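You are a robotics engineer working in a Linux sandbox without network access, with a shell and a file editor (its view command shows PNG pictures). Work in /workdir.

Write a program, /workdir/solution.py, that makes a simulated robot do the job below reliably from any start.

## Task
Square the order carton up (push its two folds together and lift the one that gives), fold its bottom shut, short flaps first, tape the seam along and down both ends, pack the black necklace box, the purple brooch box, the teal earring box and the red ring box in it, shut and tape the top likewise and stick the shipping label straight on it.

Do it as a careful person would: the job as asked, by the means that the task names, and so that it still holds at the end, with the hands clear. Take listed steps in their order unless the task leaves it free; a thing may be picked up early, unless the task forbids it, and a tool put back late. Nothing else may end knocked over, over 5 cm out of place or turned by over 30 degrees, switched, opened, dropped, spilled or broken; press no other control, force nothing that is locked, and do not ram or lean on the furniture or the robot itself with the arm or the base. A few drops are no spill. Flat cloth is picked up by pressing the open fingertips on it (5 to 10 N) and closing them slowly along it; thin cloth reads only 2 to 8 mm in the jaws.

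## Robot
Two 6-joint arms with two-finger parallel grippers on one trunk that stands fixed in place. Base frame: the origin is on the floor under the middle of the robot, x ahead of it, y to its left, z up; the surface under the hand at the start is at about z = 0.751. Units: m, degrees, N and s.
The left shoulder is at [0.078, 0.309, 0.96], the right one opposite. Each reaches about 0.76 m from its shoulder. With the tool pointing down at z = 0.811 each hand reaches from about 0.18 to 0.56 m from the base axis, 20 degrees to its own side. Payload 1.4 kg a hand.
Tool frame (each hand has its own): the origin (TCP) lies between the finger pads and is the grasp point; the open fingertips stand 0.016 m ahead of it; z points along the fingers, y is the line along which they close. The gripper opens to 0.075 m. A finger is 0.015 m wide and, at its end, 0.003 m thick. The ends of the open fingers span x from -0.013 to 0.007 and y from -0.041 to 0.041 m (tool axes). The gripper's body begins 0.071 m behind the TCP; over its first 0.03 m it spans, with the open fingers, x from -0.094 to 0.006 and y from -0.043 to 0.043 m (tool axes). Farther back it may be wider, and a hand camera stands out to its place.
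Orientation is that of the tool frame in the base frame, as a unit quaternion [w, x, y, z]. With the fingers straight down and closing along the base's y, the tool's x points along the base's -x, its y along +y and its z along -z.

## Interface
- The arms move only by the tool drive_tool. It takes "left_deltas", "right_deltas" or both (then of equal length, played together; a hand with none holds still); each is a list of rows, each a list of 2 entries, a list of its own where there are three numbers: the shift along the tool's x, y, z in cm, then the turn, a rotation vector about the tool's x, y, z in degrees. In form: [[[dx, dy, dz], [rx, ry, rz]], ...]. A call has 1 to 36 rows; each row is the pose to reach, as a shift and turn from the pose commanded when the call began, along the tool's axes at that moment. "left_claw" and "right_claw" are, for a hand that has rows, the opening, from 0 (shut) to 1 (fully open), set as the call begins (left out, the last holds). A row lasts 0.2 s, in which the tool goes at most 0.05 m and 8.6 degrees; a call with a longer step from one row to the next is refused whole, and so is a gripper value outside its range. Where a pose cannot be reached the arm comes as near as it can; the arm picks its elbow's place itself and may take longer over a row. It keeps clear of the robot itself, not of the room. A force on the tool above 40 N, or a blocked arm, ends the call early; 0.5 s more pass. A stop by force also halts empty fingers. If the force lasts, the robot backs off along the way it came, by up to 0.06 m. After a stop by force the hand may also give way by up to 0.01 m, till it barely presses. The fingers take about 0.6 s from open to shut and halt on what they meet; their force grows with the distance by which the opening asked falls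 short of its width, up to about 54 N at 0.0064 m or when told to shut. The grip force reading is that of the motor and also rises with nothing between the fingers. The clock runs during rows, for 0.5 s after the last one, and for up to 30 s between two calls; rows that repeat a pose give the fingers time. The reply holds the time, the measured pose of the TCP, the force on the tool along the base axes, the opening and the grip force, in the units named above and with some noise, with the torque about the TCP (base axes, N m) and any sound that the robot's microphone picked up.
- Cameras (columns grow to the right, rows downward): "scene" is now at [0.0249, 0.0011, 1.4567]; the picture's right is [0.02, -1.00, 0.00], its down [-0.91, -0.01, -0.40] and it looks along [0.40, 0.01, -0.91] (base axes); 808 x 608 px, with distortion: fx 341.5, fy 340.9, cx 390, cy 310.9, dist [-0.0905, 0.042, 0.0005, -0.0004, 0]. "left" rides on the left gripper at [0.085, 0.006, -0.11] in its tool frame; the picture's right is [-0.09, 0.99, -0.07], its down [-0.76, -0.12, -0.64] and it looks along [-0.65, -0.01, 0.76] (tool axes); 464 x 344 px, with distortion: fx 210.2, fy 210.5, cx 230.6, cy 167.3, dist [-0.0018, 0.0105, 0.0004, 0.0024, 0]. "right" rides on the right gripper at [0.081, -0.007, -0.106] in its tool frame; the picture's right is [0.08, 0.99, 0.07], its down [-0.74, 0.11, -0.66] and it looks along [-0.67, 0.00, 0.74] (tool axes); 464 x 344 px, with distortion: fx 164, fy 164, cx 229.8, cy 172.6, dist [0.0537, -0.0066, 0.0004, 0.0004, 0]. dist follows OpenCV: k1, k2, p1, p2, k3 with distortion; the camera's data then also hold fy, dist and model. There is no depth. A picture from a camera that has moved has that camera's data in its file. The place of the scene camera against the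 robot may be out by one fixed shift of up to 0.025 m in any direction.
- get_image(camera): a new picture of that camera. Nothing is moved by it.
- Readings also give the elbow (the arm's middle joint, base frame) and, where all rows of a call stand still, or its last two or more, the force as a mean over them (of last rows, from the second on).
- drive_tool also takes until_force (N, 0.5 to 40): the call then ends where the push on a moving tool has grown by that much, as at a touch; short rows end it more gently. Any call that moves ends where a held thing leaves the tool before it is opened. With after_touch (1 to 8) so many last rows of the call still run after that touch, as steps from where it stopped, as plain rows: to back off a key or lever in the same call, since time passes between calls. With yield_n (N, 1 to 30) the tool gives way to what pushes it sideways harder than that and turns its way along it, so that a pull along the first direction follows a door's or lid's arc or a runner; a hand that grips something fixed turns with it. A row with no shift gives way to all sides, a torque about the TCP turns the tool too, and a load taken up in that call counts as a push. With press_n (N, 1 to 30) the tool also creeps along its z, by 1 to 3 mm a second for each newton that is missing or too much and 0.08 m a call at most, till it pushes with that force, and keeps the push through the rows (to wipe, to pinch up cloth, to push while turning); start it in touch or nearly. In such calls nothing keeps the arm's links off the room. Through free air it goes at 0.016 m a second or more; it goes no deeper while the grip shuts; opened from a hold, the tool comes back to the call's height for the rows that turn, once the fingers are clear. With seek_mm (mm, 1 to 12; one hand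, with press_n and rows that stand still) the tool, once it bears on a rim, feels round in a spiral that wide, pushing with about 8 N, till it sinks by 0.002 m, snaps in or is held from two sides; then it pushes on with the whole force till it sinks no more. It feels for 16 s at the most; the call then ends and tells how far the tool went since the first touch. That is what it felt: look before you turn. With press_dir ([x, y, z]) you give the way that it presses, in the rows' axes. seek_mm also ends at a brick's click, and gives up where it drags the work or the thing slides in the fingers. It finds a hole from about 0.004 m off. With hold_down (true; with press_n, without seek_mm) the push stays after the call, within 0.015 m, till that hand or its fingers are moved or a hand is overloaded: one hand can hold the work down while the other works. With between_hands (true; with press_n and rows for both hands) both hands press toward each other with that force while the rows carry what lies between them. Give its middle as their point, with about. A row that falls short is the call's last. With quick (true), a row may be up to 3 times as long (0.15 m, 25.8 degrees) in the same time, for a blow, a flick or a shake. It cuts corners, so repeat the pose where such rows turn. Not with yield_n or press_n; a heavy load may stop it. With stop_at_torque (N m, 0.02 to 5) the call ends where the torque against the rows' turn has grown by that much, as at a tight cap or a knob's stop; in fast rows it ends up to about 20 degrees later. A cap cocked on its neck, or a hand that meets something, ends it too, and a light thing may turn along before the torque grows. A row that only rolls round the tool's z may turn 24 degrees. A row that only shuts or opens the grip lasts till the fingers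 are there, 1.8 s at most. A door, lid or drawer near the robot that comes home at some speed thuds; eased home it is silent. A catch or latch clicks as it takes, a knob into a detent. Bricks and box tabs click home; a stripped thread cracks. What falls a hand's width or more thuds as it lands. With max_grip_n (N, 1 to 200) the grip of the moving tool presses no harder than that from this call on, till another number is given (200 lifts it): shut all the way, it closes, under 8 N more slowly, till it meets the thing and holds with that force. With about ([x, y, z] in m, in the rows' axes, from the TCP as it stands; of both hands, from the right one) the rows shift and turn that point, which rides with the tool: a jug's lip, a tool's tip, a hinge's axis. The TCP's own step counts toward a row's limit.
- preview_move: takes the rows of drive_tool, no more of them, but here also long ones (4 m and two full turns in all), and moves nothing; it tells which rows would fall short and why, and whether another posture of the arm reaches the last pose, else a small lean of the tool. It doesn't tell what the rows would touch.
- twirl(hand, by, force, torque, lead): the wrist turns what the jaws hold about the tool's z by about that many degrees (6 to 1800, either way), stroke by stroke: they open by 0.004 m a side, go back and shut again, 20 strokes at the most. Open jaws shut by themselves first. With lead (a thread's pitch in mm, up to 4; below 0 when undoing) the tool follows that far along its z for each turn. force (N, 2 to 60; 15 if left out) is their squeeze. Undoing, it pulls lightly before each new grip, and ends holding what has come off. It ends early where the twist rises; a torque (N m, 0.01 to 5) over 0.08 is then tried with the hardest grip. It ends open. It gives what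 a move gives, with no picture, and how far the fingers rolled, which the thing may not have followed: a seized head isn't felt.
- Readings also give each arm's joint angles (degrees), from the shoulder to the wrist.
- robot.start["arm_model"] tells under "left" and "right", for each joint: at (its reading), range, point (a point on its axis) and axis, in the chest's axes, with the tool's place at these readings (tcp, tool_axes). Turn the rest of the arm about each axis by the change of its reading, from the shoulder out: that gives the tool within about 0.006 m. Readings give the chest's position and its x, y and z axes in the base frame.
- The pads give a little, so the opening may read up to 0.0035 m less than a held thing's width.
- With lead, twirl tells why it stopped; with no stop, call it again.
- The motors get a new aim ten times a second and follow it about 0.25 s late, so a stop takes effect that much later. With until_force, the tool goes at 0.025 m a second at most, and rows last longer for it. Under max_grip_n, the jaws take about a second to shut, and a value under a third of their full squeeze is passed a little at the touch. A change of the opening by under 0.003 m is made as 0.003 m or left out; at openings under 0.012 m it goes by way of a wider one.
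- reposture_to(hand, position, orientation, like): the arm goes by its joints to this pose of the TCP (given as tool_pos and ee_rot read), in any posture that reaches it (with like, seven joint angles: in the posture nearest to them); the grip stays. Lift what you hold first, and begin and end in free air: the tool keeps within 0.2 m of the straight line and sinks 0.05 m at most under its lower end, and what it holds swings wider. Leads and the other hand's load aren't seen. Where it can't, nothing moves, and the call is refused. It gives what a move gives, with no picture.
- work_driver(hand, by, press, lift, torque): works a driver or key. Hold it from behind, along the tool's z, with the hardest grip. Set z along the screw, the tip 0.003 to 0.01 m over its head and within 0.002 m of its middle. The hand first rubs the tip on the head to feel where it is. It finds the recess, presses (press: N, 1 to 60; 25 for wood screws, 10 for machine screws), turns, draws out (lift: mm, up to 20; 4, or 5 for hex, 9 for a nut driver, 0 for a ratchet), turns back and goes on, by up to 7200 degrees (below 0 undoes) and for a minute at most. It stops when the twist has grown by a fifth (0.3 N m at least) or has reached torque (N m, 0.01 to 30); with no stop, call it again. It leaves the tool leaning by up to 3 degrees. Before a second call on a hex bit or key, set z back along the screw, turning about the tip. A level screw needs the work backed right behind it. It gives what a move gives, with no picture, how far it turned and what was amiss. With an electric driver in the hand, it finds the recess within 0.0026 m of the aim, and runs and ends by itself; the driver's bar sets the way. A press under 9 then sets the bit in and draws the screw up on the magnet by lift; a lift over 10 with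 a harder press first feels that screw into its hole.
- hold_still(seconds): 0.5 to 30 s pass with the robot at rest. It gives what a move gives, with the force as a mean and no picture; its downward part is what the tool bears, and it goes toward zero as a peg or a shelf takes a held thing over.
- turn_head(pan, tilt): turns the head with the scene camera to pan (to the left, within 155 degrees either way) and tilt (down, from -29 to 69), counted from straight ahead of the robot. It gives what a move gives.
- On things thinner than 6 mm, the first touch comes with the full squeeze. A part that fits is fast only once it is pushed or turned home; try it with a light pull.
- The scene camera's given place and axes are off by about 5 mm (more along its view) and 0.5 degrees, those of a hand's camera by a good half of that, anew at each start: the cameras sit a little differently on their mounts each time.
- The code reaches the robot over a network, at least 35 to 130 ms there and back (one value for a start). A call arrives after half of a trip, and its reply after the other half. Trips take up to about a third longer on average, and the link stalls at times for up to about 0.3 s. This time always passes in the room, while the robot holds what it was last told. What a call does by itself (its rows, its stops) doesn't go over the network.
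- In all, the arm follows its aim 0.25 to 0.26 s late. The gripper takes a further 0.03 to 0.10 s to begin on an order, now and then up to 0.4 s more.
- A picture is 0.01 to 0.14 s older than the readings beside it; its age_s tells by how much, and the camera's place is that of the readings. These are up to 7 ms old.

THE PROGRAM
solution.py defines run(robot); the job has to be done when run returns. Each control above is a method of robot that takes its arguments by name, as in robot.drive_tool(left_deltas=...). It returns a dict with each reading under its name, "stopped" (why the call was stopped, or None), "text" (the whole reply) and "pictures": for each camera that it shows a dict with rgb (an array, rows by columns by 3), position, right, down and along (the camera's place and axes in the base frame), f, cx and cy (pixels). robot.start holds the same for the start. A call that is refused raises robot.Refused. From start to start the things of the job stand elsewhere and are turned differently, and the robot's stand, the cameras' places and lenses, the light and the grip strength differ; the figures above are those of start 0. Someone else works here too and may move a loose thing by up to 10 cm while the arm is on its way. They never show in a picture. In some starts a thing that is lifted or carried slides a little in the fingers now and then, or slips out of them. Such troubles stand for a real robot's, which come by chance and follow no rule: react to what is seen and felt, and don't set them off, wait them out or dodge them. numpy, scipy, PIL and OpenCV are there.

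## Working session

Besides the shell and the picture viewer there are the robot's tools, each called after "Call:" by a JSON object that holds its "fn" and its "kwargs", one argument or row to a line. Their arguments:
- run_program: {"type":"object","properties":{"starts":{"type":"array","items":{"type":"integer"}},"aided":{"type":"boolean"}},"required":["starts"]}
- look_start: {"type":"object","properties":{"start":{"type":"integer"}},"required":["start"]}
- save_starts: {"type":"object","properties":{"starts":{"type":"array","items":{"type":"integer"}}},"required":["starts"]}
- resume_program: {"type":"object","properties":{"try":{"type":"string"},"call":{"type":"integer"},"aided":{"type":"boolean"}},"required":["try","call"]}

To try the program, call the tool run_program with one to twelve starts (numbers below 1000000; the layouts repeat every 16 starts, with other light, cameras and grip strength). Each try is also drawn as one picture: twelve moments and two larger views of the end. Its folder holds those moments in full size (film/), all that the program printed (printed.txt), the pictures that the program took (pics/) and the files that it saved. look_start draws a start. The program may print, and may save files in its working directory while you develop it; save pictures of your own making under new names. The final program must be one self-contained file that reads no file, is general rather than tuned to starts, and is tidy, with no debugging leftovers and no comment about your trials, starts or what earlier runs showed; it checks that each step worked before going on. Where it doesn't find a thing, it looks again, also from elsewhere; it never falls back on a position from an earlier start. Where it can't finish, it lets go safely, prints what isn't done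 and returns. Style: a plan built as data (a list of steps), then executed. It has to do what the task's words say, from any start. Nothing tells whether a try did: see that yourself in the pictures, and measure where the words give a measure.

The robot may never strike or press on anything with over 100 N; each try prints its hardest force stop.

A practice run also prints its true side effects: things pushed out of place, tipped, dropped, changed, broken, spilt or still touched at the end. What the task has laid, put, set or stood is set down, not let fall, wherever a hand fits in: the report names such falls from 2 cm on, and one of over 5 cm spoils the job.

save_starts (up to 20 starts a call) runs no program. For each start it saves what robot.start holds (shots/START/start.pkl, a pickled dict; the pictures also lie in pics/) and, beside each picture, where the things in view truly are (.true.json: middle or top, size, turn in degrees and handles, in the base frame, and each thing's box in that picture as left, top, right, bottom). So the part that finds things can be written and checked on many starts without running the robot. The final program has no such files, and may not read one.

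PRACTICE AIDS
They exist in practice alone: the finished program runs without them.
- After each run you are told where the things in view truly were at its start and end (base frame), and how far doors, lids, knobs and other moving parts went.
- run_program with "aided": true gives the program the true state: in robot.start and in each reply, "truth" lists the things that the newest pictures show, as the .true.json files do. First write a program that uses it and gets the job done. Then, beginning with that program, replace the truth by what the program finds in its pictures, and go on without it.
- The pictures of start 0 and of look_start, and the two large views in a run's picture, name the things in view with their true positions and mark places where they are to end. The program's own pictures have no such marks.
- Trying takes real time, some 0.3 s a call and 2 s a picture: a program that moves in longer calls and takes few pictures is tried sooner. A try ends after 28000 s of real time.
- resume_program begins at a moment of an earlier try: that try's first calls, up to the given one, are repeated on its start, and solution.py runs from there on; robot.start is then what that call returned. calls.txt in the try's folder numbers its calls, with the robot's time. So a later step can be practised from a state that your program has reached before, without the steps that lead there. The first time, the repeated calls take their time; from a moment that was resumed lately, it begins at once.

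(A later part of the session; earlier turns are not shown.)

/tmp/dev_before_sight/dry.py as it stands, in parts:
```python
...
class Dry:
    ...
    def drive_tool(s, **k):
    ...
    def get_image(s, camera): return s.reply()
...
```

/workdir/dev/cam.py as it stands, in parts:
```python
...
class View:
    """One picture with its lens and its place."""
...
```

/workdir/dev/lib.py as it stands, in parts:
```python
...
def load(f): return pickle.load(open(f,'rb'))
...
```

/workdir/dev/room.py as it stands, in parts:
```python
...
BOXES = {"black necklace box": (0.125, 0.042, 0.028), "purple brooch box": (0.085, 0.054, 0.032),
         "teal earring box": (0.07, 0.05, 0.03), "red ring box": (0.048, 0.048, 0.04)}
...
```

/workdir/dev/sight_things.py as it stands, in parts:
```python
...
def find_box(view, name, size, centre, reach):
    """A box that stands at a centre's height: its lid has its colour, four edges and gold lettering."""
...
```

View /workdir/runs/100_start335/film.png

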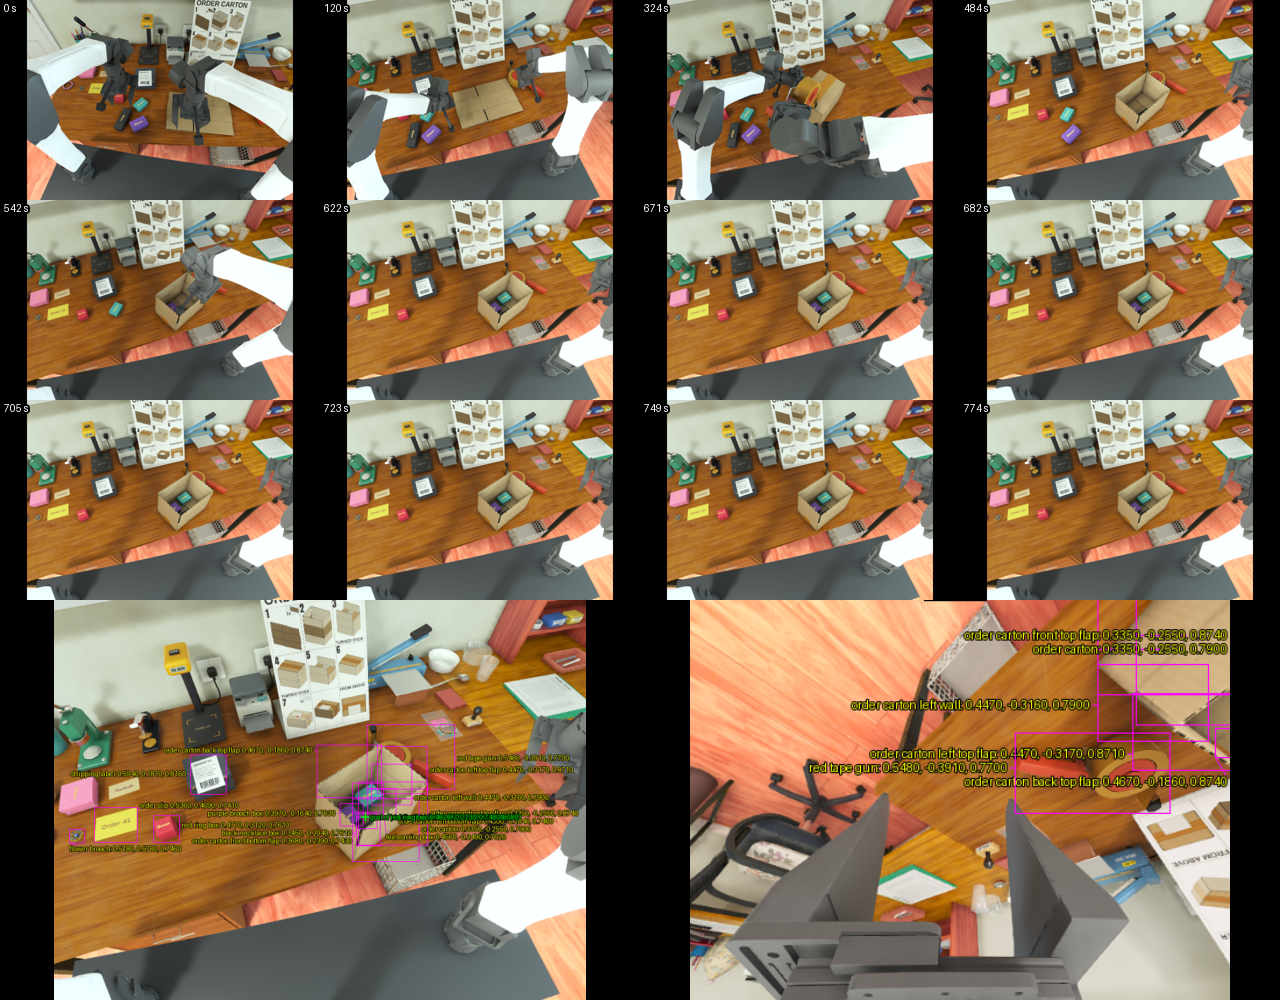

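```bash
cd /workdir && cat dev/sight_things.py | sed -n 1,200p; grep -n "def see_box" -A28 dev/see.py; grep -n "^def see(" -A32 dev/see.py; python3 -c "
from PIL import Image
import glob
fs=['runs/100_start335/pics/%s.png'%n for n in ('469_left','471_left','529_left','531_left')]
im=Image.new('RGB',(928,688))
for i,f in enumerate(fs): im.paste(Image.open(f),(464*(i%2),344*(i//2)))
im.save('/tmp/m.png')"
```

```text
# ---------------------------------------------------------------- finding things in a picture

WORK = np.array([0.45, 0.0, 0.0])
COLOURS = dict(zip(BOXES, np.array([(4.25, 0.04, 0.08), (4.8, 0.3, -0.32), (5.0, -0.48, -0.19), (4.6, 0.92, 0.45)])[..., None, None]))
CARD_TINT, TINT_MEASURE = np.array([0.2, 0.42]), np.array([[4.0, 14.0], [6.0, -9.0]])
GOLD = np.array([5.4, 0.15, 0.6])[:, None, None]


def best(finds):
    """Every finder gives a score and the thing."""
    return max(finds, key=lambda find: find[0])


def size_of(colours):
    return np.sqrt(np.sum(colours ** 2, -3))


def find_box(view, name, size, centre, reach):
    """A box that stands at a centre's height: its lid has its colour, four edges and gold lettering."""
    def score(patch):
        inner = rims(patch, size, -0.01, -0.002)
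        lid = inner.mean(0)
        gold = np.sum((patch(-0.014, 0.014, -0.004, 0.004) - lid) * (GOLD - lid), 0) / (size_of(GOLD - lid) ** 2 + 0.1)
        off = size_of((inner - COLOURS[name]) * [[[0.3]], [[1]], [[1]]]).mean(0)
        edges = np.sqrt(np.minimum(size_of(rims(patch, size, 0, 0.004) - rims(patch, size, -0.004, 0)), 0.8)).mean(0)
        return edges + np.minimum(2 * gold, 1) - 2 * off - size_of(inner - lid).mean(0)

    fits = []
    for points, p, R in scan(view, centre + size[2] * Z, reach, range(0, 180, 9), score, size[0] / 2 + 0.006)[:3]:
        share, box = fit_edges(view, Block(p - size[2] / 2 * Z, R, size).shifted, [0.004, 0.004, 6], spacing=0.003)
        fits.append((points + 2 * share, box))
    return best(fits)


def find_label(view, centre, reach, yaws):
    """A white sheet that is lighter than what is round it."""
    def score(patch):
        inner = rims(patch, LABEL, -0.008, -0.002)
        step = np.minimum(np.einsum("i,sixy->sxy", [1, -1, -1], inner - rims(patch, LABEL, 0.002, 0.008)), 1)
        return step.mean(0) + step.min(0) - 2 * size_of(inner[:, 1:]).mean(0) + np.minimum(inner[:, 0].min(0) - 5.1, 0)

    points, p, R = scan(view, centre, reach, yaws, score, LABEL[0] / 2 + 0.008)[0]
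    share, label = fit_edges(view, Block(p, R, LABEL).shifted, [0.004, 0.004, 4], (3, 2, 2), spacing=0.003)
    return points + share, label


def find_held_label(view, tip, way):
    """The label as it droops from the fingertips."""
    def model(x):
        R = turn(Z, bearing(way) + x[2]) @ turn(Y, DROOP + x[3])
        return Block(tip + R @ [LABEL[0] / 2 - LABEL_BITE + x[0], x[1], 0], R, LABEL)

    light, red, yellow = np.moveaxis(view.planes[::2, ::2], 2, 0)
    white, spread = np.clip(np.minimum(light - 5, 0.2 - np.hypot(red, yellow - 0.04)) * 15, -0.6, 1), [0.002, 0.002, 6, 6]
    first, _ = tune(lambda x: (white.size - covered(view, white, model(x).blocks())) / 5, np.zeros(4), spread, 8, 30)
    share, label = fit_edges(view, lambda x: model(first + x), spread, (3, 2, 2), spacing=0.003)
    return share * (covered(view, white, label.blocks()) > 30), label
102:def see_box(job, name, camera="scene"):
103-    """A box near where it was; failing that, on any face and anywhere but among the machines."""
104-    def find(view):
105-        score, found = find_box(view, name, size, near, reach)
106-        if score < 1.8:
107-            score, found = best(find_box(view, name, BOXES[name] @ order, WORK + floor, 0.4) for order in np.array([[X, Y, Z], [X, Z, Y]]))
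108-        back, feeder = (distances(found.p[None], np.array(job.room.things[machine]))[0] for machine in ("back", "feeder"))
109-        return score * (back > 0.075 and feeder > 0.012), found
110-
111-    box, floor = job.things.get(name), job.room.level * Z
112-    near, size, reach = (box.p - box.size[2] / 2 * Z, box.size, 0.12) if box else (WORK + 0.1 * Y + floor, BOXES[name], 0.3)
113-    return job.note(name, see(job, name, find, 1.7, near, camera))
114-
115-
116-def see_label(job):
117-    near = WORK + [0.12, 0.06, job.room.level + FEEDER[2]]
118-    label = job.note("label", see(job, "label", lambda view: find_label(view, near, 0.28, range(-54, 55, 6)), 1.8, near))
119-    job.note("feeder", Block(label.p + label.R @ [0.026, 0, -FEEDER[2] / 2], label.R, FEEDER))
120-    return label
121-
122-
123-def check_gun_held(job):
124-    check(job.arm["right"].gap > 0.015, "the tape gun is not in the hand")
125-
126-
127-def see_held_gun(job):
128-    """Find the gun's place in the right hand and tell whether it sits well. With no hub to be seen, it hangs by its handle's end."""
129-    check_gun_held(job)
130-    view = job.rig.look("right")
25:def see(job, name, find, enough, near, camera="scene"):
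26-    """Find a thing with a camera; failing that, with the free hands out of the way, and then with their cameras."""
27-    def views():
28-        yield job.look(camera)
29-        for hand in free:
30-            job.park(hand)
31-        yield job.look()
32-        for hand in free:
33-            with suppress(Trouble):
34-                yield look_down_on(job, hand, near * LEVEL + job.room.level * Z)
35-
36-    free = [h for h in HANDS[::1 if near[1] > 0 else -1] if h not in job.room.carried and not job.arm[h].push.any()]
37-    for view in views():
38-        score, thing = find(view)
39-        note_seen(job, name, score, thing, view)
40-        if score > enough:
41-            return thing
42-    raise Trouble(f"the {name} is not to be seen")
43-
44-
45-def see_carton(job):
46-    """The carton as it should be by now; failing that, as it was last seen."""
47-    def find(view):
48-        found = find_carton(view, job.carton, job.tints)
49-        return found if found[0] > 0.5 and not job.troubles else best([found, find_carton(view, job.things["carton"], job.tints)])
50-
51-    job.expect(job.note("carton", see(job, "carton", find, 0.42, job.carton.p)))
52-    follow_the_rest(job)
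53-    return job.carton
54-
55-
56-def follow_the_rest(job):
57-    """Keep track of the boxes and the gun as far as the last picture shows them."""
```

View /tmp/m.png

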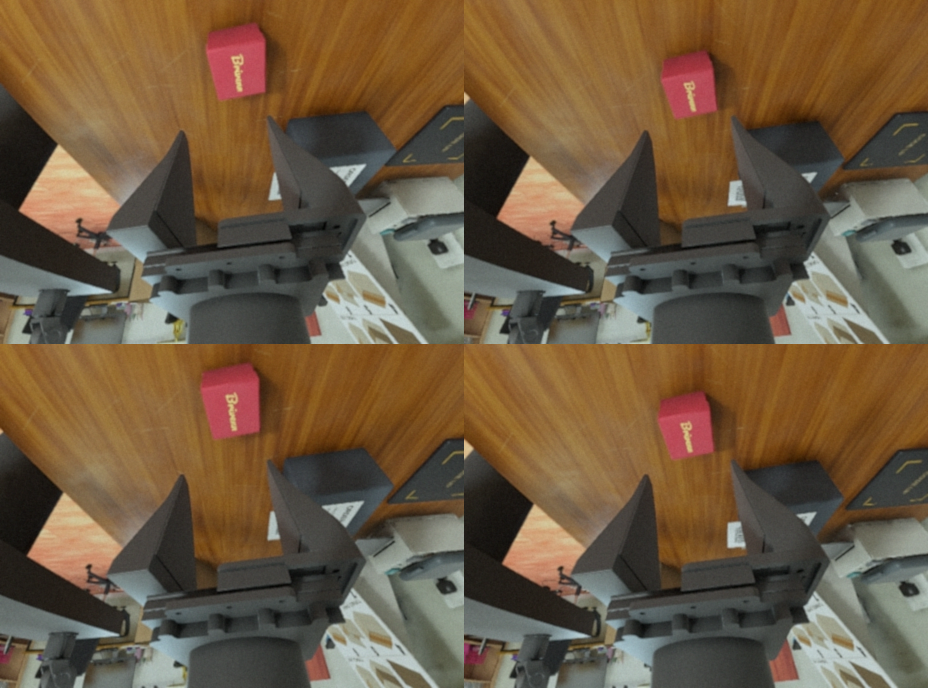

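```bash
cd /workdir && grep -n "^BOXES" -A3 dev/*.py; sed -n 56,75p dev/see.py; cat > solution.py <<'E'
def run(robot):
    s = robot.start
    print({k: v for k, v in s.items() if k.startswith("left")})
E
cat runs/100_start335/pics/531_left.json; cat dev/main.py
```

```text
dev/exp31.py:1:BOXES = {"black necklace box": (0.125, 0.042, 0.028), "purple brooch box": (0.085, 0.054, 0.032), "teal earring box": (0.07, 0.05, 0.03), "red ring box": (0.048, 0.048, 0.04)}
dev/exp31.py-2-# along, across, camera end, pitch, lean, grip offset
dev/exp31.py-3-SLOTS = {"black necklace box": (-0.025, 0.042, -1, 15, 25, -0.005), "purple brooch box": (0.043, -0.035, 1, 13, -21, -0.02),
dev/exp31.py-4-         "teal earring box": (-0.046, -0.029, -1, 15, -18, -0.014), "red ring box": (0.07, 0.039, 1, 8, 20, -0.001)}
--
dev/exp32.py:1:BOXES = {"black necklace box": (0.125, 0.042, 0.028), "purple brooch box": (0.085, 0.054, 0.032), "teal earring box": (0.07, 0.05, 0.03), "red ring box": (0.048, 0.048, 0.04)}
dev/exp32.py-2-# along, across, camera end, pitch, lean, grip offset, slide
dev/exp32.py-3-SLOTS = {"black necklace box": (-0.03, 0.005, -1, 16, 6, -0.007, -0.047), "purple brooch box": (-0.048, 0.02, -1, 15, 17, -0.02, 0),
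dev/exp32.py-4-         "teal earring box": (0.052, 0.015, 1, 17, 13, -0.014, 0.03), "red ring box": (0.068, -0.014, 1, 7, -7, -0.003, 0)}
--
dev/room.py:233:BOXES = {"black necklace box": (0.125, 0.042, 0.028), "purple brooch box": (0.085, 0.054, 0.032),
dev/room.py-234-         "teal earring box": (0.07, 0.05, 0.03), "red ring box": (0.048, 0.048, 0.04)}
dev/room.py-235-
dev/room.py-236-
def follow_the_rest(job):
    """Keep track of the boxes and the gun as far as the last picture shows them."""
    floor = job.room.level * Z
    for name, thing in job.things.items():
        if name in BOXES and name in job.room.things:
            score, box = find_box(job.view, name, thing.size, thing.p * LEVEL + floor, 0.11)
            if score > 2 and np.linalg.norm(box.p - thing.p) > 0.01:
                note_seen(job, name, score, box, job.view, True)
                job.note(name, box)
    if "gun" in job.room.things:
        score, gun = find_gun(job.view, job.things["gun"].p * LEVEL + floor, 0.11)
        if score > 0.85 and np.linalg.norm(gun.p - job.things["gun"].p) > 0.01:
            note_seen(job, "tape gun", score, gun, job.view, True)
            note_gun(job, gun)


def check_unmoved(job):
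    """With the hands near it, the carton should still be where it was."""
    there, carton = find_carton(job.look(), job.carton, job.tints)
    here, _ = fit_edges(job.view, job.carton.shifted, [0.002, 0.002, 1, 1] + [0.5] * 4, (2, 2))
{"position": [0.4643, 0.4216, 0.954], "right": [0.9967, 0.0561, 0.0584], "down": [-0.0096, -0.6345, 0.7728], "along": [0.0804, -0.7709, -0.6319], "f": 195.6, "cx": 233.9, "cy": 161.8, "fy": 195.1, "dist": [0.0545, -0.0298, 0.0, -0.0004, 0], "model": "radial", "age_s": 0.028}

# ---------------------------------------------------------------- the plan

# Each step is a list of actions, which pass over what is done already, and the test that it has worked.
Step = namedtuple("Step", "what actions worked")
TAPING = [partial(right_gun, until=is_gun_handy), fold_long_flaps, take_gun, tape_seam, put_gun_back]
PLAN = [
    Step("find the things", [look_around], knows_all_things),
    Step("square the carton up", [make_room, place_flat_carton, open_carton, stand_carton_up, square_carton], is_square),
    Step("shut and tape its bottom",
         [partial(fold_short_flaps, usual=TUCKING), partial(place_carton, places=FOR_THE_BOTTOM), *TAPING], is_taped),
    Step("turn it over", [turn_carton_over], is_turned_over),
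    *(Step(f"pack the {name}",
           [partial(place_carton, places=FOR_PACKING), partial(take_out_fallen_box, name=name), partial(pack_box, name=name)],
           partial(is_packed, name=name)) for name in BOXES),
    Step("shut and tape its top",
         [partial(place_carton, places=FOR_THE_TOP), partial(fold_short_flaps, usual=BENDING), trap_short_flaps, *TAPING], is_taped),
    Step("stick the shipping label on it", [take_label, stick_label], is_labelled),
    Step("leave the tape gun as it lay", [look_again, partial(right_gun, until=is_gun_home)], is_gun_home),
]
TRIES = 7


def let_go(job):
    """After trouble: take the hands off everything and set down what they still hold."""
    room, mishaps = job.room, (Trouble, job.rig.robot.Refused)
    job.rig.take(job.rig.robot.hold_still(seconds=0.5))
    for hand in ("right", "left"):
        arm = job.arm[hand]
        if arm.gap < 0.008 and room.carried.get(hand, "label") != "label":
            job.fallen.add(room.carried[hand])
            room.drop(hand)
        if job.is_parked(hand):
            continue
        with suppress(*mishaps):
            job.bear(**{hand: NONE})
            if hand not in room.carried:
                job.jaws(hand, arm.gap + 0.015, max_grip_n=200)
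        with suppress(*mishaps):
            arm.at, up = TIP, raised(arm.aim, 0.05)
            job.rig.swing({hand: up if arm.margin(up) > 0 else arm.want + LIFT}, step=0.02)
    for hand, name in list(room.carried.items()):
        if name == "gun":
            put_gun_back(job)
        elif name in BOXES:
            set_box_down(job, hand)
    with suppress(*mishaps):
        job.park("right")
    job.park()


def attempt(job, step):
    """Do a step. After trouble, let go, look how things stand and go on from there."""
    job.troubles = []
    while len(job.troubles) < TRIES:
        try:
            if job.troubles:
                let_go(job)
                look_again(job)
                if step.worked(job):
                    return True
            for action in step.actions:
                action(job)
            check(step.worked(job), "the pictures do not show it done")
            return True
        except (Trouble, job.rig.robot.Refused) as trouble:
            job.troubles.append(str(trouble))
    return False


def run(robot):
    job = Job(robot)
    for k, step in enumerate(PLAN):
        if not attempt(job, step):
            with suppress(Trouble, robot.Refused):
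                let_go(job)
            print(f"Given up, because {job.troubles[-1]}. Not done: {'; '.join(later.what for later in PLAN[k:])}.")
            return
    print("The order is packed, taped and labelled.")
```

Call:
{"fn": "resume_program", "kwargs": {
  "try": "100_start335",
  "call": 505
}}

```text
start 335: the program ran to its end; ended at 769 s after 0 calls; force stops 0; side effects: the hand isn't clear of order ring; picture: runs/101_start335/film.png
truly, at the start (base frame, m): order carton middle [0.456, -0.072, 0.743], turned -88.0 degrees; black necklace box middle [0.349, 0.254, 0.755], turned 80.0 degrees; order carton inside top [0.414, -0.074, 0.817], turned -88.0 degrees; purple brooch box middle [0.334, 0.165, 0.757], turned -141.0 degrees; teal earring box middle [0.449, 0.18, 0.756], turned -123.0 degrees; red ring box middle [0.473, 0.311, 0.761], turned -74.0 degrees; shipping label middle [0.594, 0.181, 0.816], turned -79.0 degrees; order carton left bottom flap middle [0.374, -0.043, 0.749], turned to 0.0 degrees (shut 90.0, open 0.0); order carton front bottom flap middle [0.372, -0.075, 0.743], turned to 0.0 degrees (shut 90.0, open 0.0); order carton left wall middle [0.454, -0.04, 0.749], turned to 2.0 degrees (shut 90.0, open 0.0); order carton back bottom flap middle [0.377, -0.22, 0.751], turned to 0.0 degrees (shut 90.0, open 0.0); order carton back wall middle [0.461, -0.217, 0.751], turned to 178.0 degrees (shut 90.0, open 0.0); order carton left top flap middle [0.535, -0.037, 0.749], turned to 0.0 degrees (shut 90.0, open 0.0); order carton front top flap middle [0.54, -0.069, 0.743], turned to 0.0 degrees (shut 90.0, open 0.0); label feeder middle [0.62, 0.186, 0.779], turned -79.0 degrees; order carton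 back top flap middle [0.545, -0.214, 0.751], turned to 0.0 degrees (shut 90.0, open 0.0)
truly, at the end (base frame, m): order carton middle [0.335, -0.255, 0.79], turned 116.0 degrees; black necklace box middle [0.345, -0.204, 0.761], turned -161.0 degrees; order carton inside top [0.402, -0.223, 0.748], turned 116.0 degrees; purple brooch box middle [0.397, -0.164, 0.763], turned -156.0 degrees; teal earring box middle [0.456, -0.249, 0.762], turned -156.0 degrees; red ring box middle [0.477, 0.312, 0.761], turned -76.0 degrees; shipping label middle [0.594, 0.181, 0.816], turned -79.0 degrees; order slip middle [0.536, 0.469, 0.741], turned -84.0 degrees; label feeder middle [0.62, 0.186, 0.779], turned -79.0 degrees; hang tag middle [0.662, 0.463, 0.741], turned -79.0 degrees; flower brooch middle [0.518, 0.578, 0.746], turned -174.0 degrees; order carton front top flap middle [0.335, -0.255, 0.874], turned to -0.3 degrees (shut 90.0, open 0.0); order carton left top flap middle [0.447, -0.317, 0.871], turned to -0.7 degrees (shut 90.0, open 0.0); gift box lid middle [0.648, 0.587, 0.768], turned -171.0 degrees; gift box middle [0.648, 0.587, 0.756], turned -171.0 degrees; order carton left wall middle [0.447, -0.316, 0.79], turned to 87.9 degrees (shut 90.0, open 0.0)
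truly, parts that move: order carton left bottom flap turns from 90 (shut) to 0 (open) degrees: 0 at the start, 0 to 163.8 on the way, 89.9 at the end; order carton front bottom flap turns from 90 (shut) to 0 (open) degrees: 0 at the start, -0.6 to 90.3 on the way, 90.2 at the end; order carton left wall turns from 90 (shut) to 0 (open) degrees: 2 at the start, 2 to 135 on the way, 87.9 at the end; order carton back bottom flap turns from 90 (shut) to 0 (open) degrees: 0 at the start, -15.9 to 90.3 on the way, 90.2 at the end; order carton back wall turns from 90 (shut) to 0 (open) degrees: 178 at the start, 45 to 178 on the way, 92.1 at the end; order carton left top flap turns from 90 (shut) to 0 (open) degrees: 0 at the start, -0.8 to 0 on the way, -0.7 at the end; order carton front top flap turns from 90 (shut) to 0 (open) degrees: 0 at the start, -2 to 6.7 on the way, -0.3 at the end; order carton back top flap turns from 90 (shut) to 0 (open) degrees: 0 at the start, -1.4 to 4.3 on the way, -1.1 at the end
{'left_tool_pos': [0.4706, 0.3266, 0.797], 'left_ee_rot': [0.051, 0.613, 0.786, -0.054], 'left_wrist_force': [-2.7, -0.1, 1.4], 'left_mean force': [-3.56, 0.1, 0.52], 'left_torque': [0.0, -0.04, 0.03], 'left_finger_gap': 0.0, 'left_grasp_force': 25.7, 'left_joint angles': [-1.2, 41.4, 0.0, 89.9, 48.1, 81.5, -77.1], 'left_elbow': [0.254, 0.3039, 1.1577], "left joints allow a turn about the tool's z of": [40.0, -200.0]}
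```

```bash
cd /workdir && cat > solution.py <<'E'
def run(robot):
    s = robot.start
    print({k: v for k, v in s.items() if k.startswith("left") or k == "stopped"})
    robot.get_image(camera="left"); robot.get_image(camera="scene")
    r = robot.drive_tool(left_deltas=[[[0,0,0],[0,0,0]]]*3, left_claw=0, max_grip_n=18)
    print(r["text"][:900])
    robot.get_image(camera="left")
E
cat dev/rig.py
```

```text
class Trouble(Exception):
    """A step cannot go on."""


def check(fine, otherwise):
    if not fine:
        raise Trouble(otherwise)


def blend(a, b, s):
    return a[0] + s * (b[0] - a[0]), from_rotvec(s * rotvec(b[1] @ a[1].T)) @ a[1]


def apart(a, b):
    return np.linalg.norm(a[0] - b[0]), math.degrees(math.acos(min(1, (np.sum(a[1] * b[1]) - 1) / 2)))


class Arm:
    """One arm: its readings, what they mean in the room, and what to command to get somewhere.

    The joints have zero errors, sag and play (so the tool is not where it is read), and they
    stick (so the reading trails the command). Both are taken out here.
    """

    USUAL = np.array([0.0, 10, 95, 75, 0, 0])
    SAG = np.array([0.0, 0.045, 0.04, 0.5, 0.45, 0.0])
    PLAY = np.array([0.14, 0.03, 0.03, 0.03, 0.05, 0.05])
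    STICK = np.array([0.24, 0.2, 0.21, 0.33, 0.36, 0.42])
    STICK_PER_NM = np.array([0.03, 0.066, 0.07, 0.15, 0.25, 0.2])
    GIVE = np.degrees(1 / np.array([80.0, 80, 80, 10, 10, 10]))
    WRIST_TORQUE = 3.6

    def __init__(self, hand, start):
        self.hand = hand
        self.kin = Kinematics(hand)
        self.zero, self.shift = np.zeros(6), np.zeros(3)
        self.stick = np.ones(6)
        self.way = np.zeros(6)
        self.push, self.at = np.zeros(3), TIP
        self.weight, self.weight_at = 0.0, TIP
        self.read(start)
        model = start.get("arm_model")
        self.want = self.kin.from_reading(model[hand]["at"]) if model else self.q
        self.sent = self.kin.pose(self.want)
        self.claw = self.gap / FULL_GAP

    def read(self, reply):
        h = self.hand
        self.q = self.kin.from_reading(reply[h + "_joint angles"])
        self.gap = reply[h + "_finger_gap"]

    def set_errors(self, zero, shift):
        """The joints' zero errors, and by how much the tool is misplaced in the usual posture."""
        self.zero = zero
        self.shift = shift + self.kin.pose(self.USUAL)[0] - self.kin.pose(self.USUAL + zero)[0]

    def true_pose(self, q, way):
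        p, R = self.kin.pose(q + self.zero + self.SAG * self.kin.weight(q) - self.PLAY * way)
        return p + self.shift, R

    @property
    def pose(self):
        """Where the tool is."""
        return self.true_pose(self.bent, self.way)

    @property
    def bent(self):
        return self.q - self.SAG * self.strain(self.q, self.push)

    def strain(self, q, push):
        """Joint torques that bear the load and make the point `at` of the tool exert a force."""
        return self.levers(q, self.at) @ push + self.levers(q, self.weight_at)[:, 2] * self.weight

    def levers(self, q, point):
        p, R = self.kin.pose(q + self.zero)
        return self.kin.jacobian(q + self.zero, p + R @ point)[:3].T

    @property
    def felt(self):
        """The force that the point `at` exerts, judged by how far the joints give."""
        lag = self.lag(self.q)
        torque = (self.kin.joints(*self.sent) - self.q - 0.7 * self.way * lag) / self.GIVE - self.strain(self.q, np.zeros(3))
        trust = self.GIVE / lag
        return np.linalg.lstsq(self.levers(self.q, self.at) * trust[:, None], torque * trust, rcond=None)[0]

    @property
    def aim(self):
        """Where the tool was told to be."""
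        return self.true_pose(self.want, 0)

    def joints(self, pose):
        """The reading at which the tool truly has this pose."""
        q = self.kin.joints(pose[0] - self.shift, pose[1])
        if q[2] < self.kin.BEND:
            raise Trouble(f"the {self.hand} arm is too short for a move")
        return q - self.zero - self.SAG * self.kin.weight(q)

    def margin(self, pose):
        return self.kin.margin(pose[0] - self.shift, pose[1], self.zero)

    def lag(self, q):
        return self.stick * (self.STICK + self.STICK_PER_NM * np.abs(self.kin.weight(q) - self.strain(q, self.push)))

    def ahead(self, q, push):
        """The joint angles to command so that the soft joints come to q while the tool pushes."""
        return q + (self.GIVE + self.SAG) * self.strain(q, push)

    def commands(self, path, pushes=None):
        """Poses to command so that the readings follow a path of joint angles while the tool pushes."""
        poses = []
        for q, push in zip(path, pushes or [self.push] * len(path)):
            self.push = push / max(1, np.abs(self.strain(q, push)[3:]).max() / self.WRIST_TORQUE)
            self.way = np.clip(self.way + (q - self.want) / 0.08, -1, 1)
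            self.want = q
            lead = self.ahead(q, self.push) + self.way * (self.lag(q) + self.PLAY)
            check(np.maximum(self.kin.LOW - q, q - self.kin.HIGH).max() < 4, f"a joint of the {self.hand} arm would pass its end")
            poses.append(self.kin.pose(np.clip(lead, self.kin.LOW + 0.3, self.kin.HIGH - 0.3)))
        return poses


class Rig:
    """Moves of both arms, given as true poses in the base frame."""

    def __init__(self, robot):
        self.robot = robot
        self.arm = {h: Arm(h, robot.start) for h in HANDS}
        self.mount = {c: np.zeros(6) for c in ("scene",) + HANDS}
        self.reply = robot.start
        self.seat = {h: self.camera_seat(h, robot.start) for h in HANDS if h in robot.start.get("pictures", ())}

    @staticmethod
    def camera_seat(hand, start):
        """The tool's pose in the axes of its camera."""
        view, axes = View(start["pictures"][hand]), Rot.from_quat(np.roll(start[hand + "_ee_rot"], -1)).as_matrix()
        return (start[hand + "_tool_pos"] - view.p) @ view.R, view.R.T @ axes

    def take(self, reply):
        self.reply = reply
        for arm in self.arm.values():
            arm.read(reply)
        return reply

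    def send(self, poses, claws, **options):
        """One call of drive_tool. Returns why it was stopped, or None."""
        for h, path in poses.items():
            p0, R0 = self.arm[h].sent
            options[h + "_deltas"] = [[(100 * R0.T @ (p - p0)).tolist(), rotvec(R0.T @ R).tolist()] for p, R in path]
            if h in claws:
                options[h + "_claw"] = self.arm[h].claw = float(np.clip(claws[h], 0, 1))
            if any(d > 0.049 or a > 8.5 for d, a in map(apart, [(p0, R0)] + path, path)):
                options["quick"] = True
        reply = self.take(self.robot.drive_tool(**options))
        for h, path in poses.items():
            self.arm[h].sent = path[-1]
        after_call(self, options, reply)
        stopped = reply["stopped"] or ("out of reach" in reply["text"] and "out of reach") or None
        if stopped:
            for h in HANDS:
                self.regain(h)
        return stopped

    def regain(self, hand):
        """After a stop the commanded pose is unknown: command the present one afresh."""
        arm = self.arm[hand]
        arm.want, arm.way, arm.push = arm.q, np.zeros(6), np.zeros(3)
        arm.sent = arm.kin.pose(arm.q)
        with suppress(self.robot.Refused):
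            self.take(self.robot.reposture_to(hand=hand, position=arm.sent[0].tolist(), orientation=to_quat(arm.sent[1]),
                                              like=list(self.reply[hand + "_joint angles"])))
            after_call(self, {hand + "_deltas": 0}, self.reply)

    def play(self, paths, claws=None, push=None, **options):
        """Follow lists of joint angles, one per row."""
        n = max(len(path) for path in paths.values())
        before = {h: (self.arm[h].want, self.arm[h].way, self.arm[h].push) for h in paths}
        try:
            poses = {h: self.arm[h].commands(list(path) + [path[-1]] * (n - len(path)), (push or {}).get(h)) for h, path in paths.items()}
        except Trouble:
            for h, state in before.items():
                self.arm[h].want, self.arm[h].way, self.arm[h].push = state
            raise
        for i in range(0, n, 36):
            stopped = self.send({h: path[i:i + 36] for h, path in poses.items()}, {} if i else claws or {}, **options)
            if stopped:
                return stopped
        return None

    def line(self, goals, step=0.025, claws=None, rest=0, spin=7.5, push=None, **options):
        """Straight moves through lists of poses; the hands pass their k-th poses together.

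        push gives the force that a hand exerts at each pose, or at the last one.
        """
        goals = {h: g if isinstance(g, list) else [g] for h, g in goals.items()}
        legs = max(len(g) for g in goals.values())
        goals = {h: [self.arm[h].aim] + g + g[-1:] * (legs - len(g)) for h, g in goals.items()}
        rows = [max(1, *(math.ceil(max(d / step, a / spin) - 0.05) for d, a in (apart(*g[k:k + 2]) for g in goals.values())))
                for k in range(legs)]
        marks = [(k, (i + 1) / n) for k, n in enumerate(rows) for i in range(n)] + [(legs - 1, 1.0)] * rest
        paths = {h: [self.arm[h].joints(blend(g[k], g[k + 1], s)) for k, s in marks] for h, g in goals.items()}
        pushes = {}
        for h, force in (push or {}).items():
            if isinstance(force, list):
                force = [self.arm[h].push] + force
                pushes[h] = [force[k] + s * (force[k + 1] - force[k]) for k, s in marks]
            else:
                pushes[h] = list(np.linspace(self.arm[h].push, force, len(marks) + 1)[1:])
        return self.play(paths, claws, pushes, **options)

    def swing(self, goals, claws=None, step=0.05, spin=16):
        """Moves through free air that are straight in the joints; goals are poses or joint angles."""
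        goals = {h: g if isinstance(g, list) else [g] for h, g in goals.items()}
        paths = {h: [self.arm[h].want] for h in goals}
        for k in range(max(len(g) for g in goals.values())):
            to = {h: g[min(k, len(g) - 1)] for h, g in goals.items()}
            to = {h: self.arm[h].joints(g) if isinstance(g, tuple) else g for h, g in to.items()}
            n = 1
            for h in goals:
                poses = [self.arm[h].kin.pose(q) for q in np.linspace(paths[h][-1], to[h], 7)]
                n = max(n, *(math.ceil(6 * max(d / step, a / spin)) for d, a in map(apart, poses, poses[1:])))
            for h in goals:
                paths[h] += list(np.linspace(paths[h][-1], to[h], n + 1)[1:])
        return self.play({h: path[1:] for h, path in paths.items()}, claws)

    def settle(self, *hands, within=0.0012, tries=2):
        """In free air, take out what sticking joints have left of the last move."""
        for _ in range(tries):
            poses = {}
            for h in hands:
                arm = self.arm[h]
                miss = arm.want + arm.PLAY * arm.way - arm.q
                if np.linalg.norm(arm.kin.pose(arm.q + miss)[0] - arm.kin.pose(arm.q)[0]) > within:
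                    lag, lead = arm.lag(arm.q), arm.kin.joints(*arm.sent) - arm.q
                    moving = np.abs(miss) > 0.08
                    way = np.sign(miss)
                    lead = np.where(moving, miss + np.where(lead * way > 0.6 * lag, lead, 0.85 * way * lag), lead)
                    poses[h] = [arm.kin.pose(np.clip(arm.q + np.clip(lead, -2.5, 2.5), arm.kin.LOW + 0.3, arm.kin.HIGH - 0.3))]
            if not poses or self.send(poses, {}):
                return

    def grip(self, claws, rows=1, **options):
        return self.send({h: [self.arm[h].sent] * rows for h in claws}, claws, **options)

    def look(self, camera):
        """A picture, with the camera's place put right."""
        reply = self.robot.get_image(camera=camera)
        view = View(reply["pictures"][camera])
        view.camera = camera
        if camera in HANDS:
            arm, (p, R) = self.arm[camera], self.seat[camera]
            arm.q = arm.kin.joints(view.p + view.R @ p, view.R @ R)
            view.reading = arm.q, arm.bent, arm.way
        self.correct(view)
        after_look(self, view, reply)
        return view

    def correct(self, view):
        p, R = view.given
        slip = self.mount[view.camera]
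        p, R = p + R @ slip[:3], R @ from_rotvec(slip[3:])
        if view.camera in HANDS:
            arm, (q, bent, way) = self.arm[view.camera], view.reading
            (p0, R0), (p1, R1) = arm.kin.pose(q), arm.true_pose(bent, way)
            p, R = p1 + R1 @ R0.T @ (p - p0), R1 @ R0.T @ R
            view.tool = p1, R1
        view.p, view.R = p, R
```

Call:
{"fn": "resume_program", "kwargs": {
  "try": "100_start335",
  "call": 502
}}

```text
start 335: the program ran to its end; ended at 768 s after 4 calls; force stops 0; side effects: the hand isn't clear of order ring; picture: runs/102_start335/film.png
truly, at the start (base frame, m): order carton middle [0.456, -0.072, 0.743], turned -88.0 degrees; black necklace box middle [0.349, 0.254, 0.755], turned 80.0 degrees; order carton inside top [0.414, -0.074, 0.817], turned -88.0 degrees; purple brooch box middle [0.334, 0.165, 0.757], turned -141.0 degrees; teal earring box middle [0.449, 0.18, 0.756], turned -123.0 degrees; red ring box middle [0.473, 0.311, 0.761], turned -74.0 degrees; shipping label middle [0.594, 0.181, 0.816], turned -79.0 degrees; order carton left bottom flap middle [0.374, -0.043, 0.749], turned to 0.0 degrees (shut 90.0, open 0.0); order carton front bottom flap middle [0.372, -0.075, 0.743], turned to 0.0 degrees (shut 90.0, open 0.0); order carton left wall middle [0.454, -0.04, 0.749], turned to 2.0 degrees (shut 90.0, open 0.0); order carton back bottom flap middle [0.377, -0.22, 0.751], turned to 0.0 degrees (shut 90.0, open 0.0); order carton back wall middle [0.461, -0.217, 0.751], turned to 178.0 degrees (shut 90.0, open 0.0); order carton left top flap middle [0.535, -0.037, 0.749], turned to 0.0 degrees (shut 90.0, open 0.0); order carton front top flap middle [0.54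, -0.069, 0.743], turned to 0.0 degrees (shut 90.0, open 0.0); label feeder middle [0.62, 0.186, 0.779], turned -79.0 degrees; order carton back top flap middle [0.545, -0.214, 0.751], turned to 0.0 degrees (shut 90.0, open 0.0)
truly, at the end (base frame, m): order carton middle [0.335, -0.255, 0.79], turned 116.0 degrees; black necklace box middle [0.345, -0.204, 0.761], turned -161.0 degrees; order carton inside top [0.402, -0.223, 0.748], turned 116.0 degrees; purple brooch box middle [0.397, -0.164, 0.763], turned -156.0 degrees; teal earring box middle [0.456, -0.249, 0.762], turned -156.0 degrees; red ring box middle [0.476, 0.312, 0.761], turned -76.0 degrees; shipping label middle [0.594, 0.181, 0.816], turned -79.0 degrees; order slip middle [0.536, 0.469, 0.741], turned -84.0 degrees; label feeder middle [0.62, 0.186, 0.779], turned -79.0 degrees; hang tag middle [0.662, 0.463, 0.741], turned -79.0 degrees; flower brooch middle [0.518, 0.578, 0.746], turned -174.0 degrees; order carton front top flap middle [0.335, -0.255, 0.874], turned to -0.3 degrees (shut 90.0, open 0.0); order carton left top flap middle [0.447, -0.317, 0.871], turned to -0.7 degrees (shut 90.0, open 0.0); gift box lid middle [0.648, 0.587, 0.768], turned -171.0 degrees; gift box middle [0.648, 0.587, 0.756], turned -171.0 degrees; order carton left wall middle [0.447, -0.316, 0.79], turned to 87.9 degrees (shut 90.0, open 0.0)
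truly, parts that move: order carton left bottom flap turns from 90 (shut) to 0 (open) degrees: 0 at the start, 0 to 163.8 on the way, 89.9 at the end; order carton front bottom flap turns from 90 (shut) to 0 (open) degrees: 0 at the start, -0.6 to 90.3 on the way, 90.2 at the end; order carton left wall turns from 90 (shut) to 0 (open) degrees: 2 at the start, 2 to 135 on the way, 87.9 at the end; order carton back bottom flap turns from 90 (shut) to 0 (open) degrees: 0 at the start, -15.9 to 90.3 on the way, 90.2 at the end; order carton back wall turns from 90 (shut) to 0 (open) degrees: 178 at the start, 45 to 178 on the way, 92.1 at the end; order carton left top flap turns from 90 (shut) to 0 (open) degrees: 0 at the start, -0.8 to 0 on the way, -0.7 at the end; order carton front top flap turns from 90 (shut) to 0 (open) degrees: 0 at the start, -2 to 6.7 on the way, -0.3 at the end; order carton back top flap turns from 90 (shut) to 0 (open) degrees: 0 at the start, -1.4 to 4.3 on the way, -1.1 at the end
{'stopped': None, 'left_tool_pos': [0.4728, 0.3266, 0.8004], 'left_ee_rot': [0.052, 0.618, 0.783, -0.051], 'left_wrist_force': [1.3, -0.2, 2.9], 'left_torque': [0.03, 0.11, -0.05], 'left_finger_gap': 0.0615, 'left_grasp_force': 0.1, 'left_joint angles': [-1.1, 41.1, 0.0, 89.4, 48.5, 81.7, -77.6], 'left_elbow': [0.2539, 0.3041, 1.1591], "left joints allow a turn about the tool's z of": [40.0, -200.0]}
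clock: 767.6
left_tool_pos: [0.471, 0.3265, 0.7967]
left_ee_rot: [0.051, 0.614, 0.786, -0.053]
left_wrist_force: [-3.3, 0.2, 1.3]
left_mean force: [-1.86, -0.33, 0.8]
left_torque: [0.03, -0.04, -0.03]
left_finger_gap: 0.0
left_grasp_force: 25.3
left_joint angles: [-1.2, 41.4, 0.0, 89.9, 48.0, 81.5, -77.1]
left_elbow: [0.2539, 0.3041, 1.1579]
right_tool_pos: [0.2651, -0.5047, 1.016]
right_ee_rot: [0.119, 0.381, 0.916, -0.052]
right_wrist_force: [2.2, -1.9, 1.8]
right_mean force: [3.17, -2.02, 1.99]
right_torque: [-0.04, -0.03, 0.04]
right_finger_gap: 0.0745
right_grasp_force: 0.1
right_joint angles: [-44.8, 0.2, 0.0, 95.4, 69.5, 90.3, 0.3]
right_elbow: [0.0749, -0.315, 1.224]
left joints allow a turn about the tool's z of: [40.0, -200.0]
chest position: [-0.0, 0.0, 0.9599]
chest axes: [[1.0, 0.0, 0.0], [0.0, 1.0, 0.0], [0.0, 0.0, 1.0]]
head pan, tilt: [-12.0, 58.0]
```

```bash
cd /workdir && cp dev/final_100.txt solution.py && cat > /tmp/bx.py <<'E'
import sys, json, glob, numpy as np
from PIL import Image
sys.path.insert(0,'/workdir')
import solution as S
fs=sorted(glob.glob('/workdir/runs/100_start335/pics/*.png'))
name='red ring box'
for f in fs:
    n=int(f.split('/')[-1][:3])
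    if 'right' in f or not (n<60 or 370<n<440): continue
    d=json.load(open(f[:-4]+'.json')); d['rgb']=np.array(Image.open(f).convert('RGB'))
    v=S.View(d)
    out=[]
    for lev in (0.741,0.746,0.751):
      for size in (np.array(S.BOXES[name]), np.array(S.BOXES[name])[[0,2,1]]):
        s,b=S.find_box(v,name,size,np.array([0.473,0.311,lev]),0.06)
        out.append('%.2f'%s)
      out.append('|')
    print(f.split('/')[-1], *out, b.p.round(3))
E
python3 /tmp/bx.py; sed -n 365,420p runs/100_start335/calls.txt | tr '\n' ';'
```

```text
000_left.png -0.00 0.03 | -0.03 0.05 | -0.02 0.06 | [0.432 0.296 0.775]
000_scene.png 1.52 1.77 | 1.48 1.73 | 1.36 1.70 | [0.452 0.301 0.775]
004_left.png 2.41 2.11 | 2.24 2.07 | 2.06 1.97 | [0.462 0.308 0.775]
009_left.png 2.59 2.03 | 2.41 2.03 | 2.29 2.06 | [0.452 0.33  0.775]
013_left.png 2.72 2.18 | 2.63 2.05 | 2.44 2.15 | [0.46  0.328 0.775]
018_left.png 2.34 2.24 | 2.20 2.22 | 2.04 2.22 | [0.445 0.318 0.775]
022_left.png -0.78 -0.66 | -0.70 -0.58 | -0.63 -0.53 | [0.433 0.345 0.775]
027_left.png 1.97 1.91 | 1.90 1.90 | 1.80 1.86 | [0.474 0.3   0.775]
031_left.png 1.00 1.05 | 0.97 0.99 | 0.91 0.92 | [0.47  0.309 0.775]
035_left.png 1.53 1.32 | 1.36 1.30 | 1.23 1.16 | [0.448 0.311 0.775]
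040_left.png 1.57 0.98 | 1.61 1.38 | 1.59 0.94 | [0.436 0.334 0.775]
043_scene.png 2.97 2.69 | 2.94 2.65 | 2.91 2.63 | [0.461 0.306 0.775]
044_scene.png 2.92 2.64 | 2.90 2.62 | 2.86 2.58 | [0.461 0.306 0.775]
045_scene.png 2.92 2.65 | 2.90 2.63 | 2.86 2.60 | [0.461 0.306 0.775]
046_scene.png 2.93 2.65 | 2.90 2.63 | 2.85 2.60 | [0.461 0.306 0.775]
047_scene.png 2.91 2.64 | 2.91 2.62 | 2.86 2.59 | [0.461 0.306 0.775]
048_scene.png 2.94 2.65 | 2.92 2.65 | 2.88 2.62 | [0.461 0.306 0.775]
049_scene.png 2.92 2.65 | 2.90 2.63 | 2.86 2.59 | [0.461 0.306 0.775]
050_scene.png 2.93 2.65 | 2.90 2.63 | 2.87 2.61 | [0.461 0.306 0.775]
056_scene.png 3.02 2.75 | 2.98 2.75 | 2.96 2.72 | [0.461 0.306 0.775]
372_scene.png 2.95 2.69 | 2.94 2.68 | 2.90 2.65 | [0.461 0.306 0.775]
373_scene.png 2.98 2.71 | 2.95 2.69 | 2.91 2.65 | [0.461 0.306 0.775]
375_left.png -0.45 -0.45 | -0.49 -0.45 | -0.41 -0.44 | [0.468 0.256 0.775]
377_left.png -0.78 -0.56 | -0.66 -0.24 | -0.22 -0.23 | [0.495 0.257 0.775]
386_scene.png 2.97 2.71 | 2.94 2.68 | 2.91 2.66 | [0.461 0.306 0.775]
393_scene.png 2.97 2.68 | 2.94 2.69 | 2.91 2.65 | [0.461 0.306 0.775]
404_scene.png 2.97 2.71 | 2.95 2.68 | 2.91 2.65 | [0.461 0.306 0.775]
405_scene.png 2.98 2.73 | 2.95 2.70 | 2.92 2.65 | [0.461 0.306 0.775]
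407_left.png 2.22 1.90 | 1.83 1.88 | 1.80 1.88 | [0.466 0.327 0.775]
409_left.png 2.19 1.96 | 1.97 1.92 | 1.74 1.92 | [0.466 0.331 0.775]
411_left.png 2.21 2.11 | 2.12 1.93 | 2.04 2.08 | [0.466 0.332 0.775]
419_scene.png 2.97 2.72 | 2.94 2.69 | 2.88 2.68 | [0.461 0.306 0.775]
420_scene.png 2.97 2.72 | 2.94 2.70 | 2.91 2.65 | [0.461 0.306 0.775]
421_scene.png 2.95 2.69 | 2.91 2.67 | 2.87 2.64 | [0.461 0.306 0.775]
426_scene.png 2.97 2.72 | 2.95 2.71 | 2.91 2.67 | [0.461 0.306 0.775]
427_scene.png 2.95 2.71 | 2.92 2.70 | 2.88 2.66 | [0.461 0.306 0.775]
429_left.png 2.20 1.94 | 1.94 2.00 | 1.91 1.91 | [0.467 0.327 0.775]
431_left.png 2.21 2.00 | 2.00 1.90 | 1.88 2.01 | [0.466 0.331 0.775]
439_scene.png 2.99 2.70 | 2.94 2.70 | 2.91 2.68 | [0.46  0.305 0.775]
365 591.1 s drive_tool;366 592.3 s drive_tool;367 593.2 s drive_tool;368 594.4 s drive_tool;369 596.3 s drive_tool;370 598.3 s drive_tool;371 600.6 s drive_tool;372 600.7 s get_image;373 603.4 s drive_tool;374 603.4 s get_image;375 604.3 s get_image;376 606.5 s drive_tool;377 606.5 s get_image;378 607.4 s drive_tool;379 607.5 s get_image;380 611.4 s drive_tool;381 611.4 s get_image;382 613.1 s drive_tool;383 614.8 s drive_tool;384 615.9 s hold_still;385 617.0 s drive_tool;386 618.0 s drive_tool;387 619.1 s drive_tool;388 621.1 s drive_tool;389 621.1 s get_image;390 622.4 s get_image;391 622.8 s get_image;392 626.6 s drive_tool;393 627.3 s drive_tool;394 627.4 s get_image;395 630.0 s drive_tool;396 630.3 s get_image;397 631.8 s get_image;398 634.0 s drive_tool;399 634.0 s get_image;400 634.9 s drive_tool;401 635.0 s get_image;402 636.6 s drive_tool;403 638.4 s drive_tool;404 639.4 s hold_still;405 640.6 s drive_tool;406 641.5 s drive_tool;407 642.7 s drive_tool;408 644.7 s drive_tool;409 644.7 s get_image;410 646.1 s get_image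;411 646.5 s get_image;412 650.2 s drive_tool;413 651.0 s drive_tool;414 651.0 s get_image;415 653.7 s drive_tool;416 654.0 s get_image;417 655.6 s get_image;418 657.8 s drive_tool;419 657.8 s get_image;420 658.9 s drive_tool;
```

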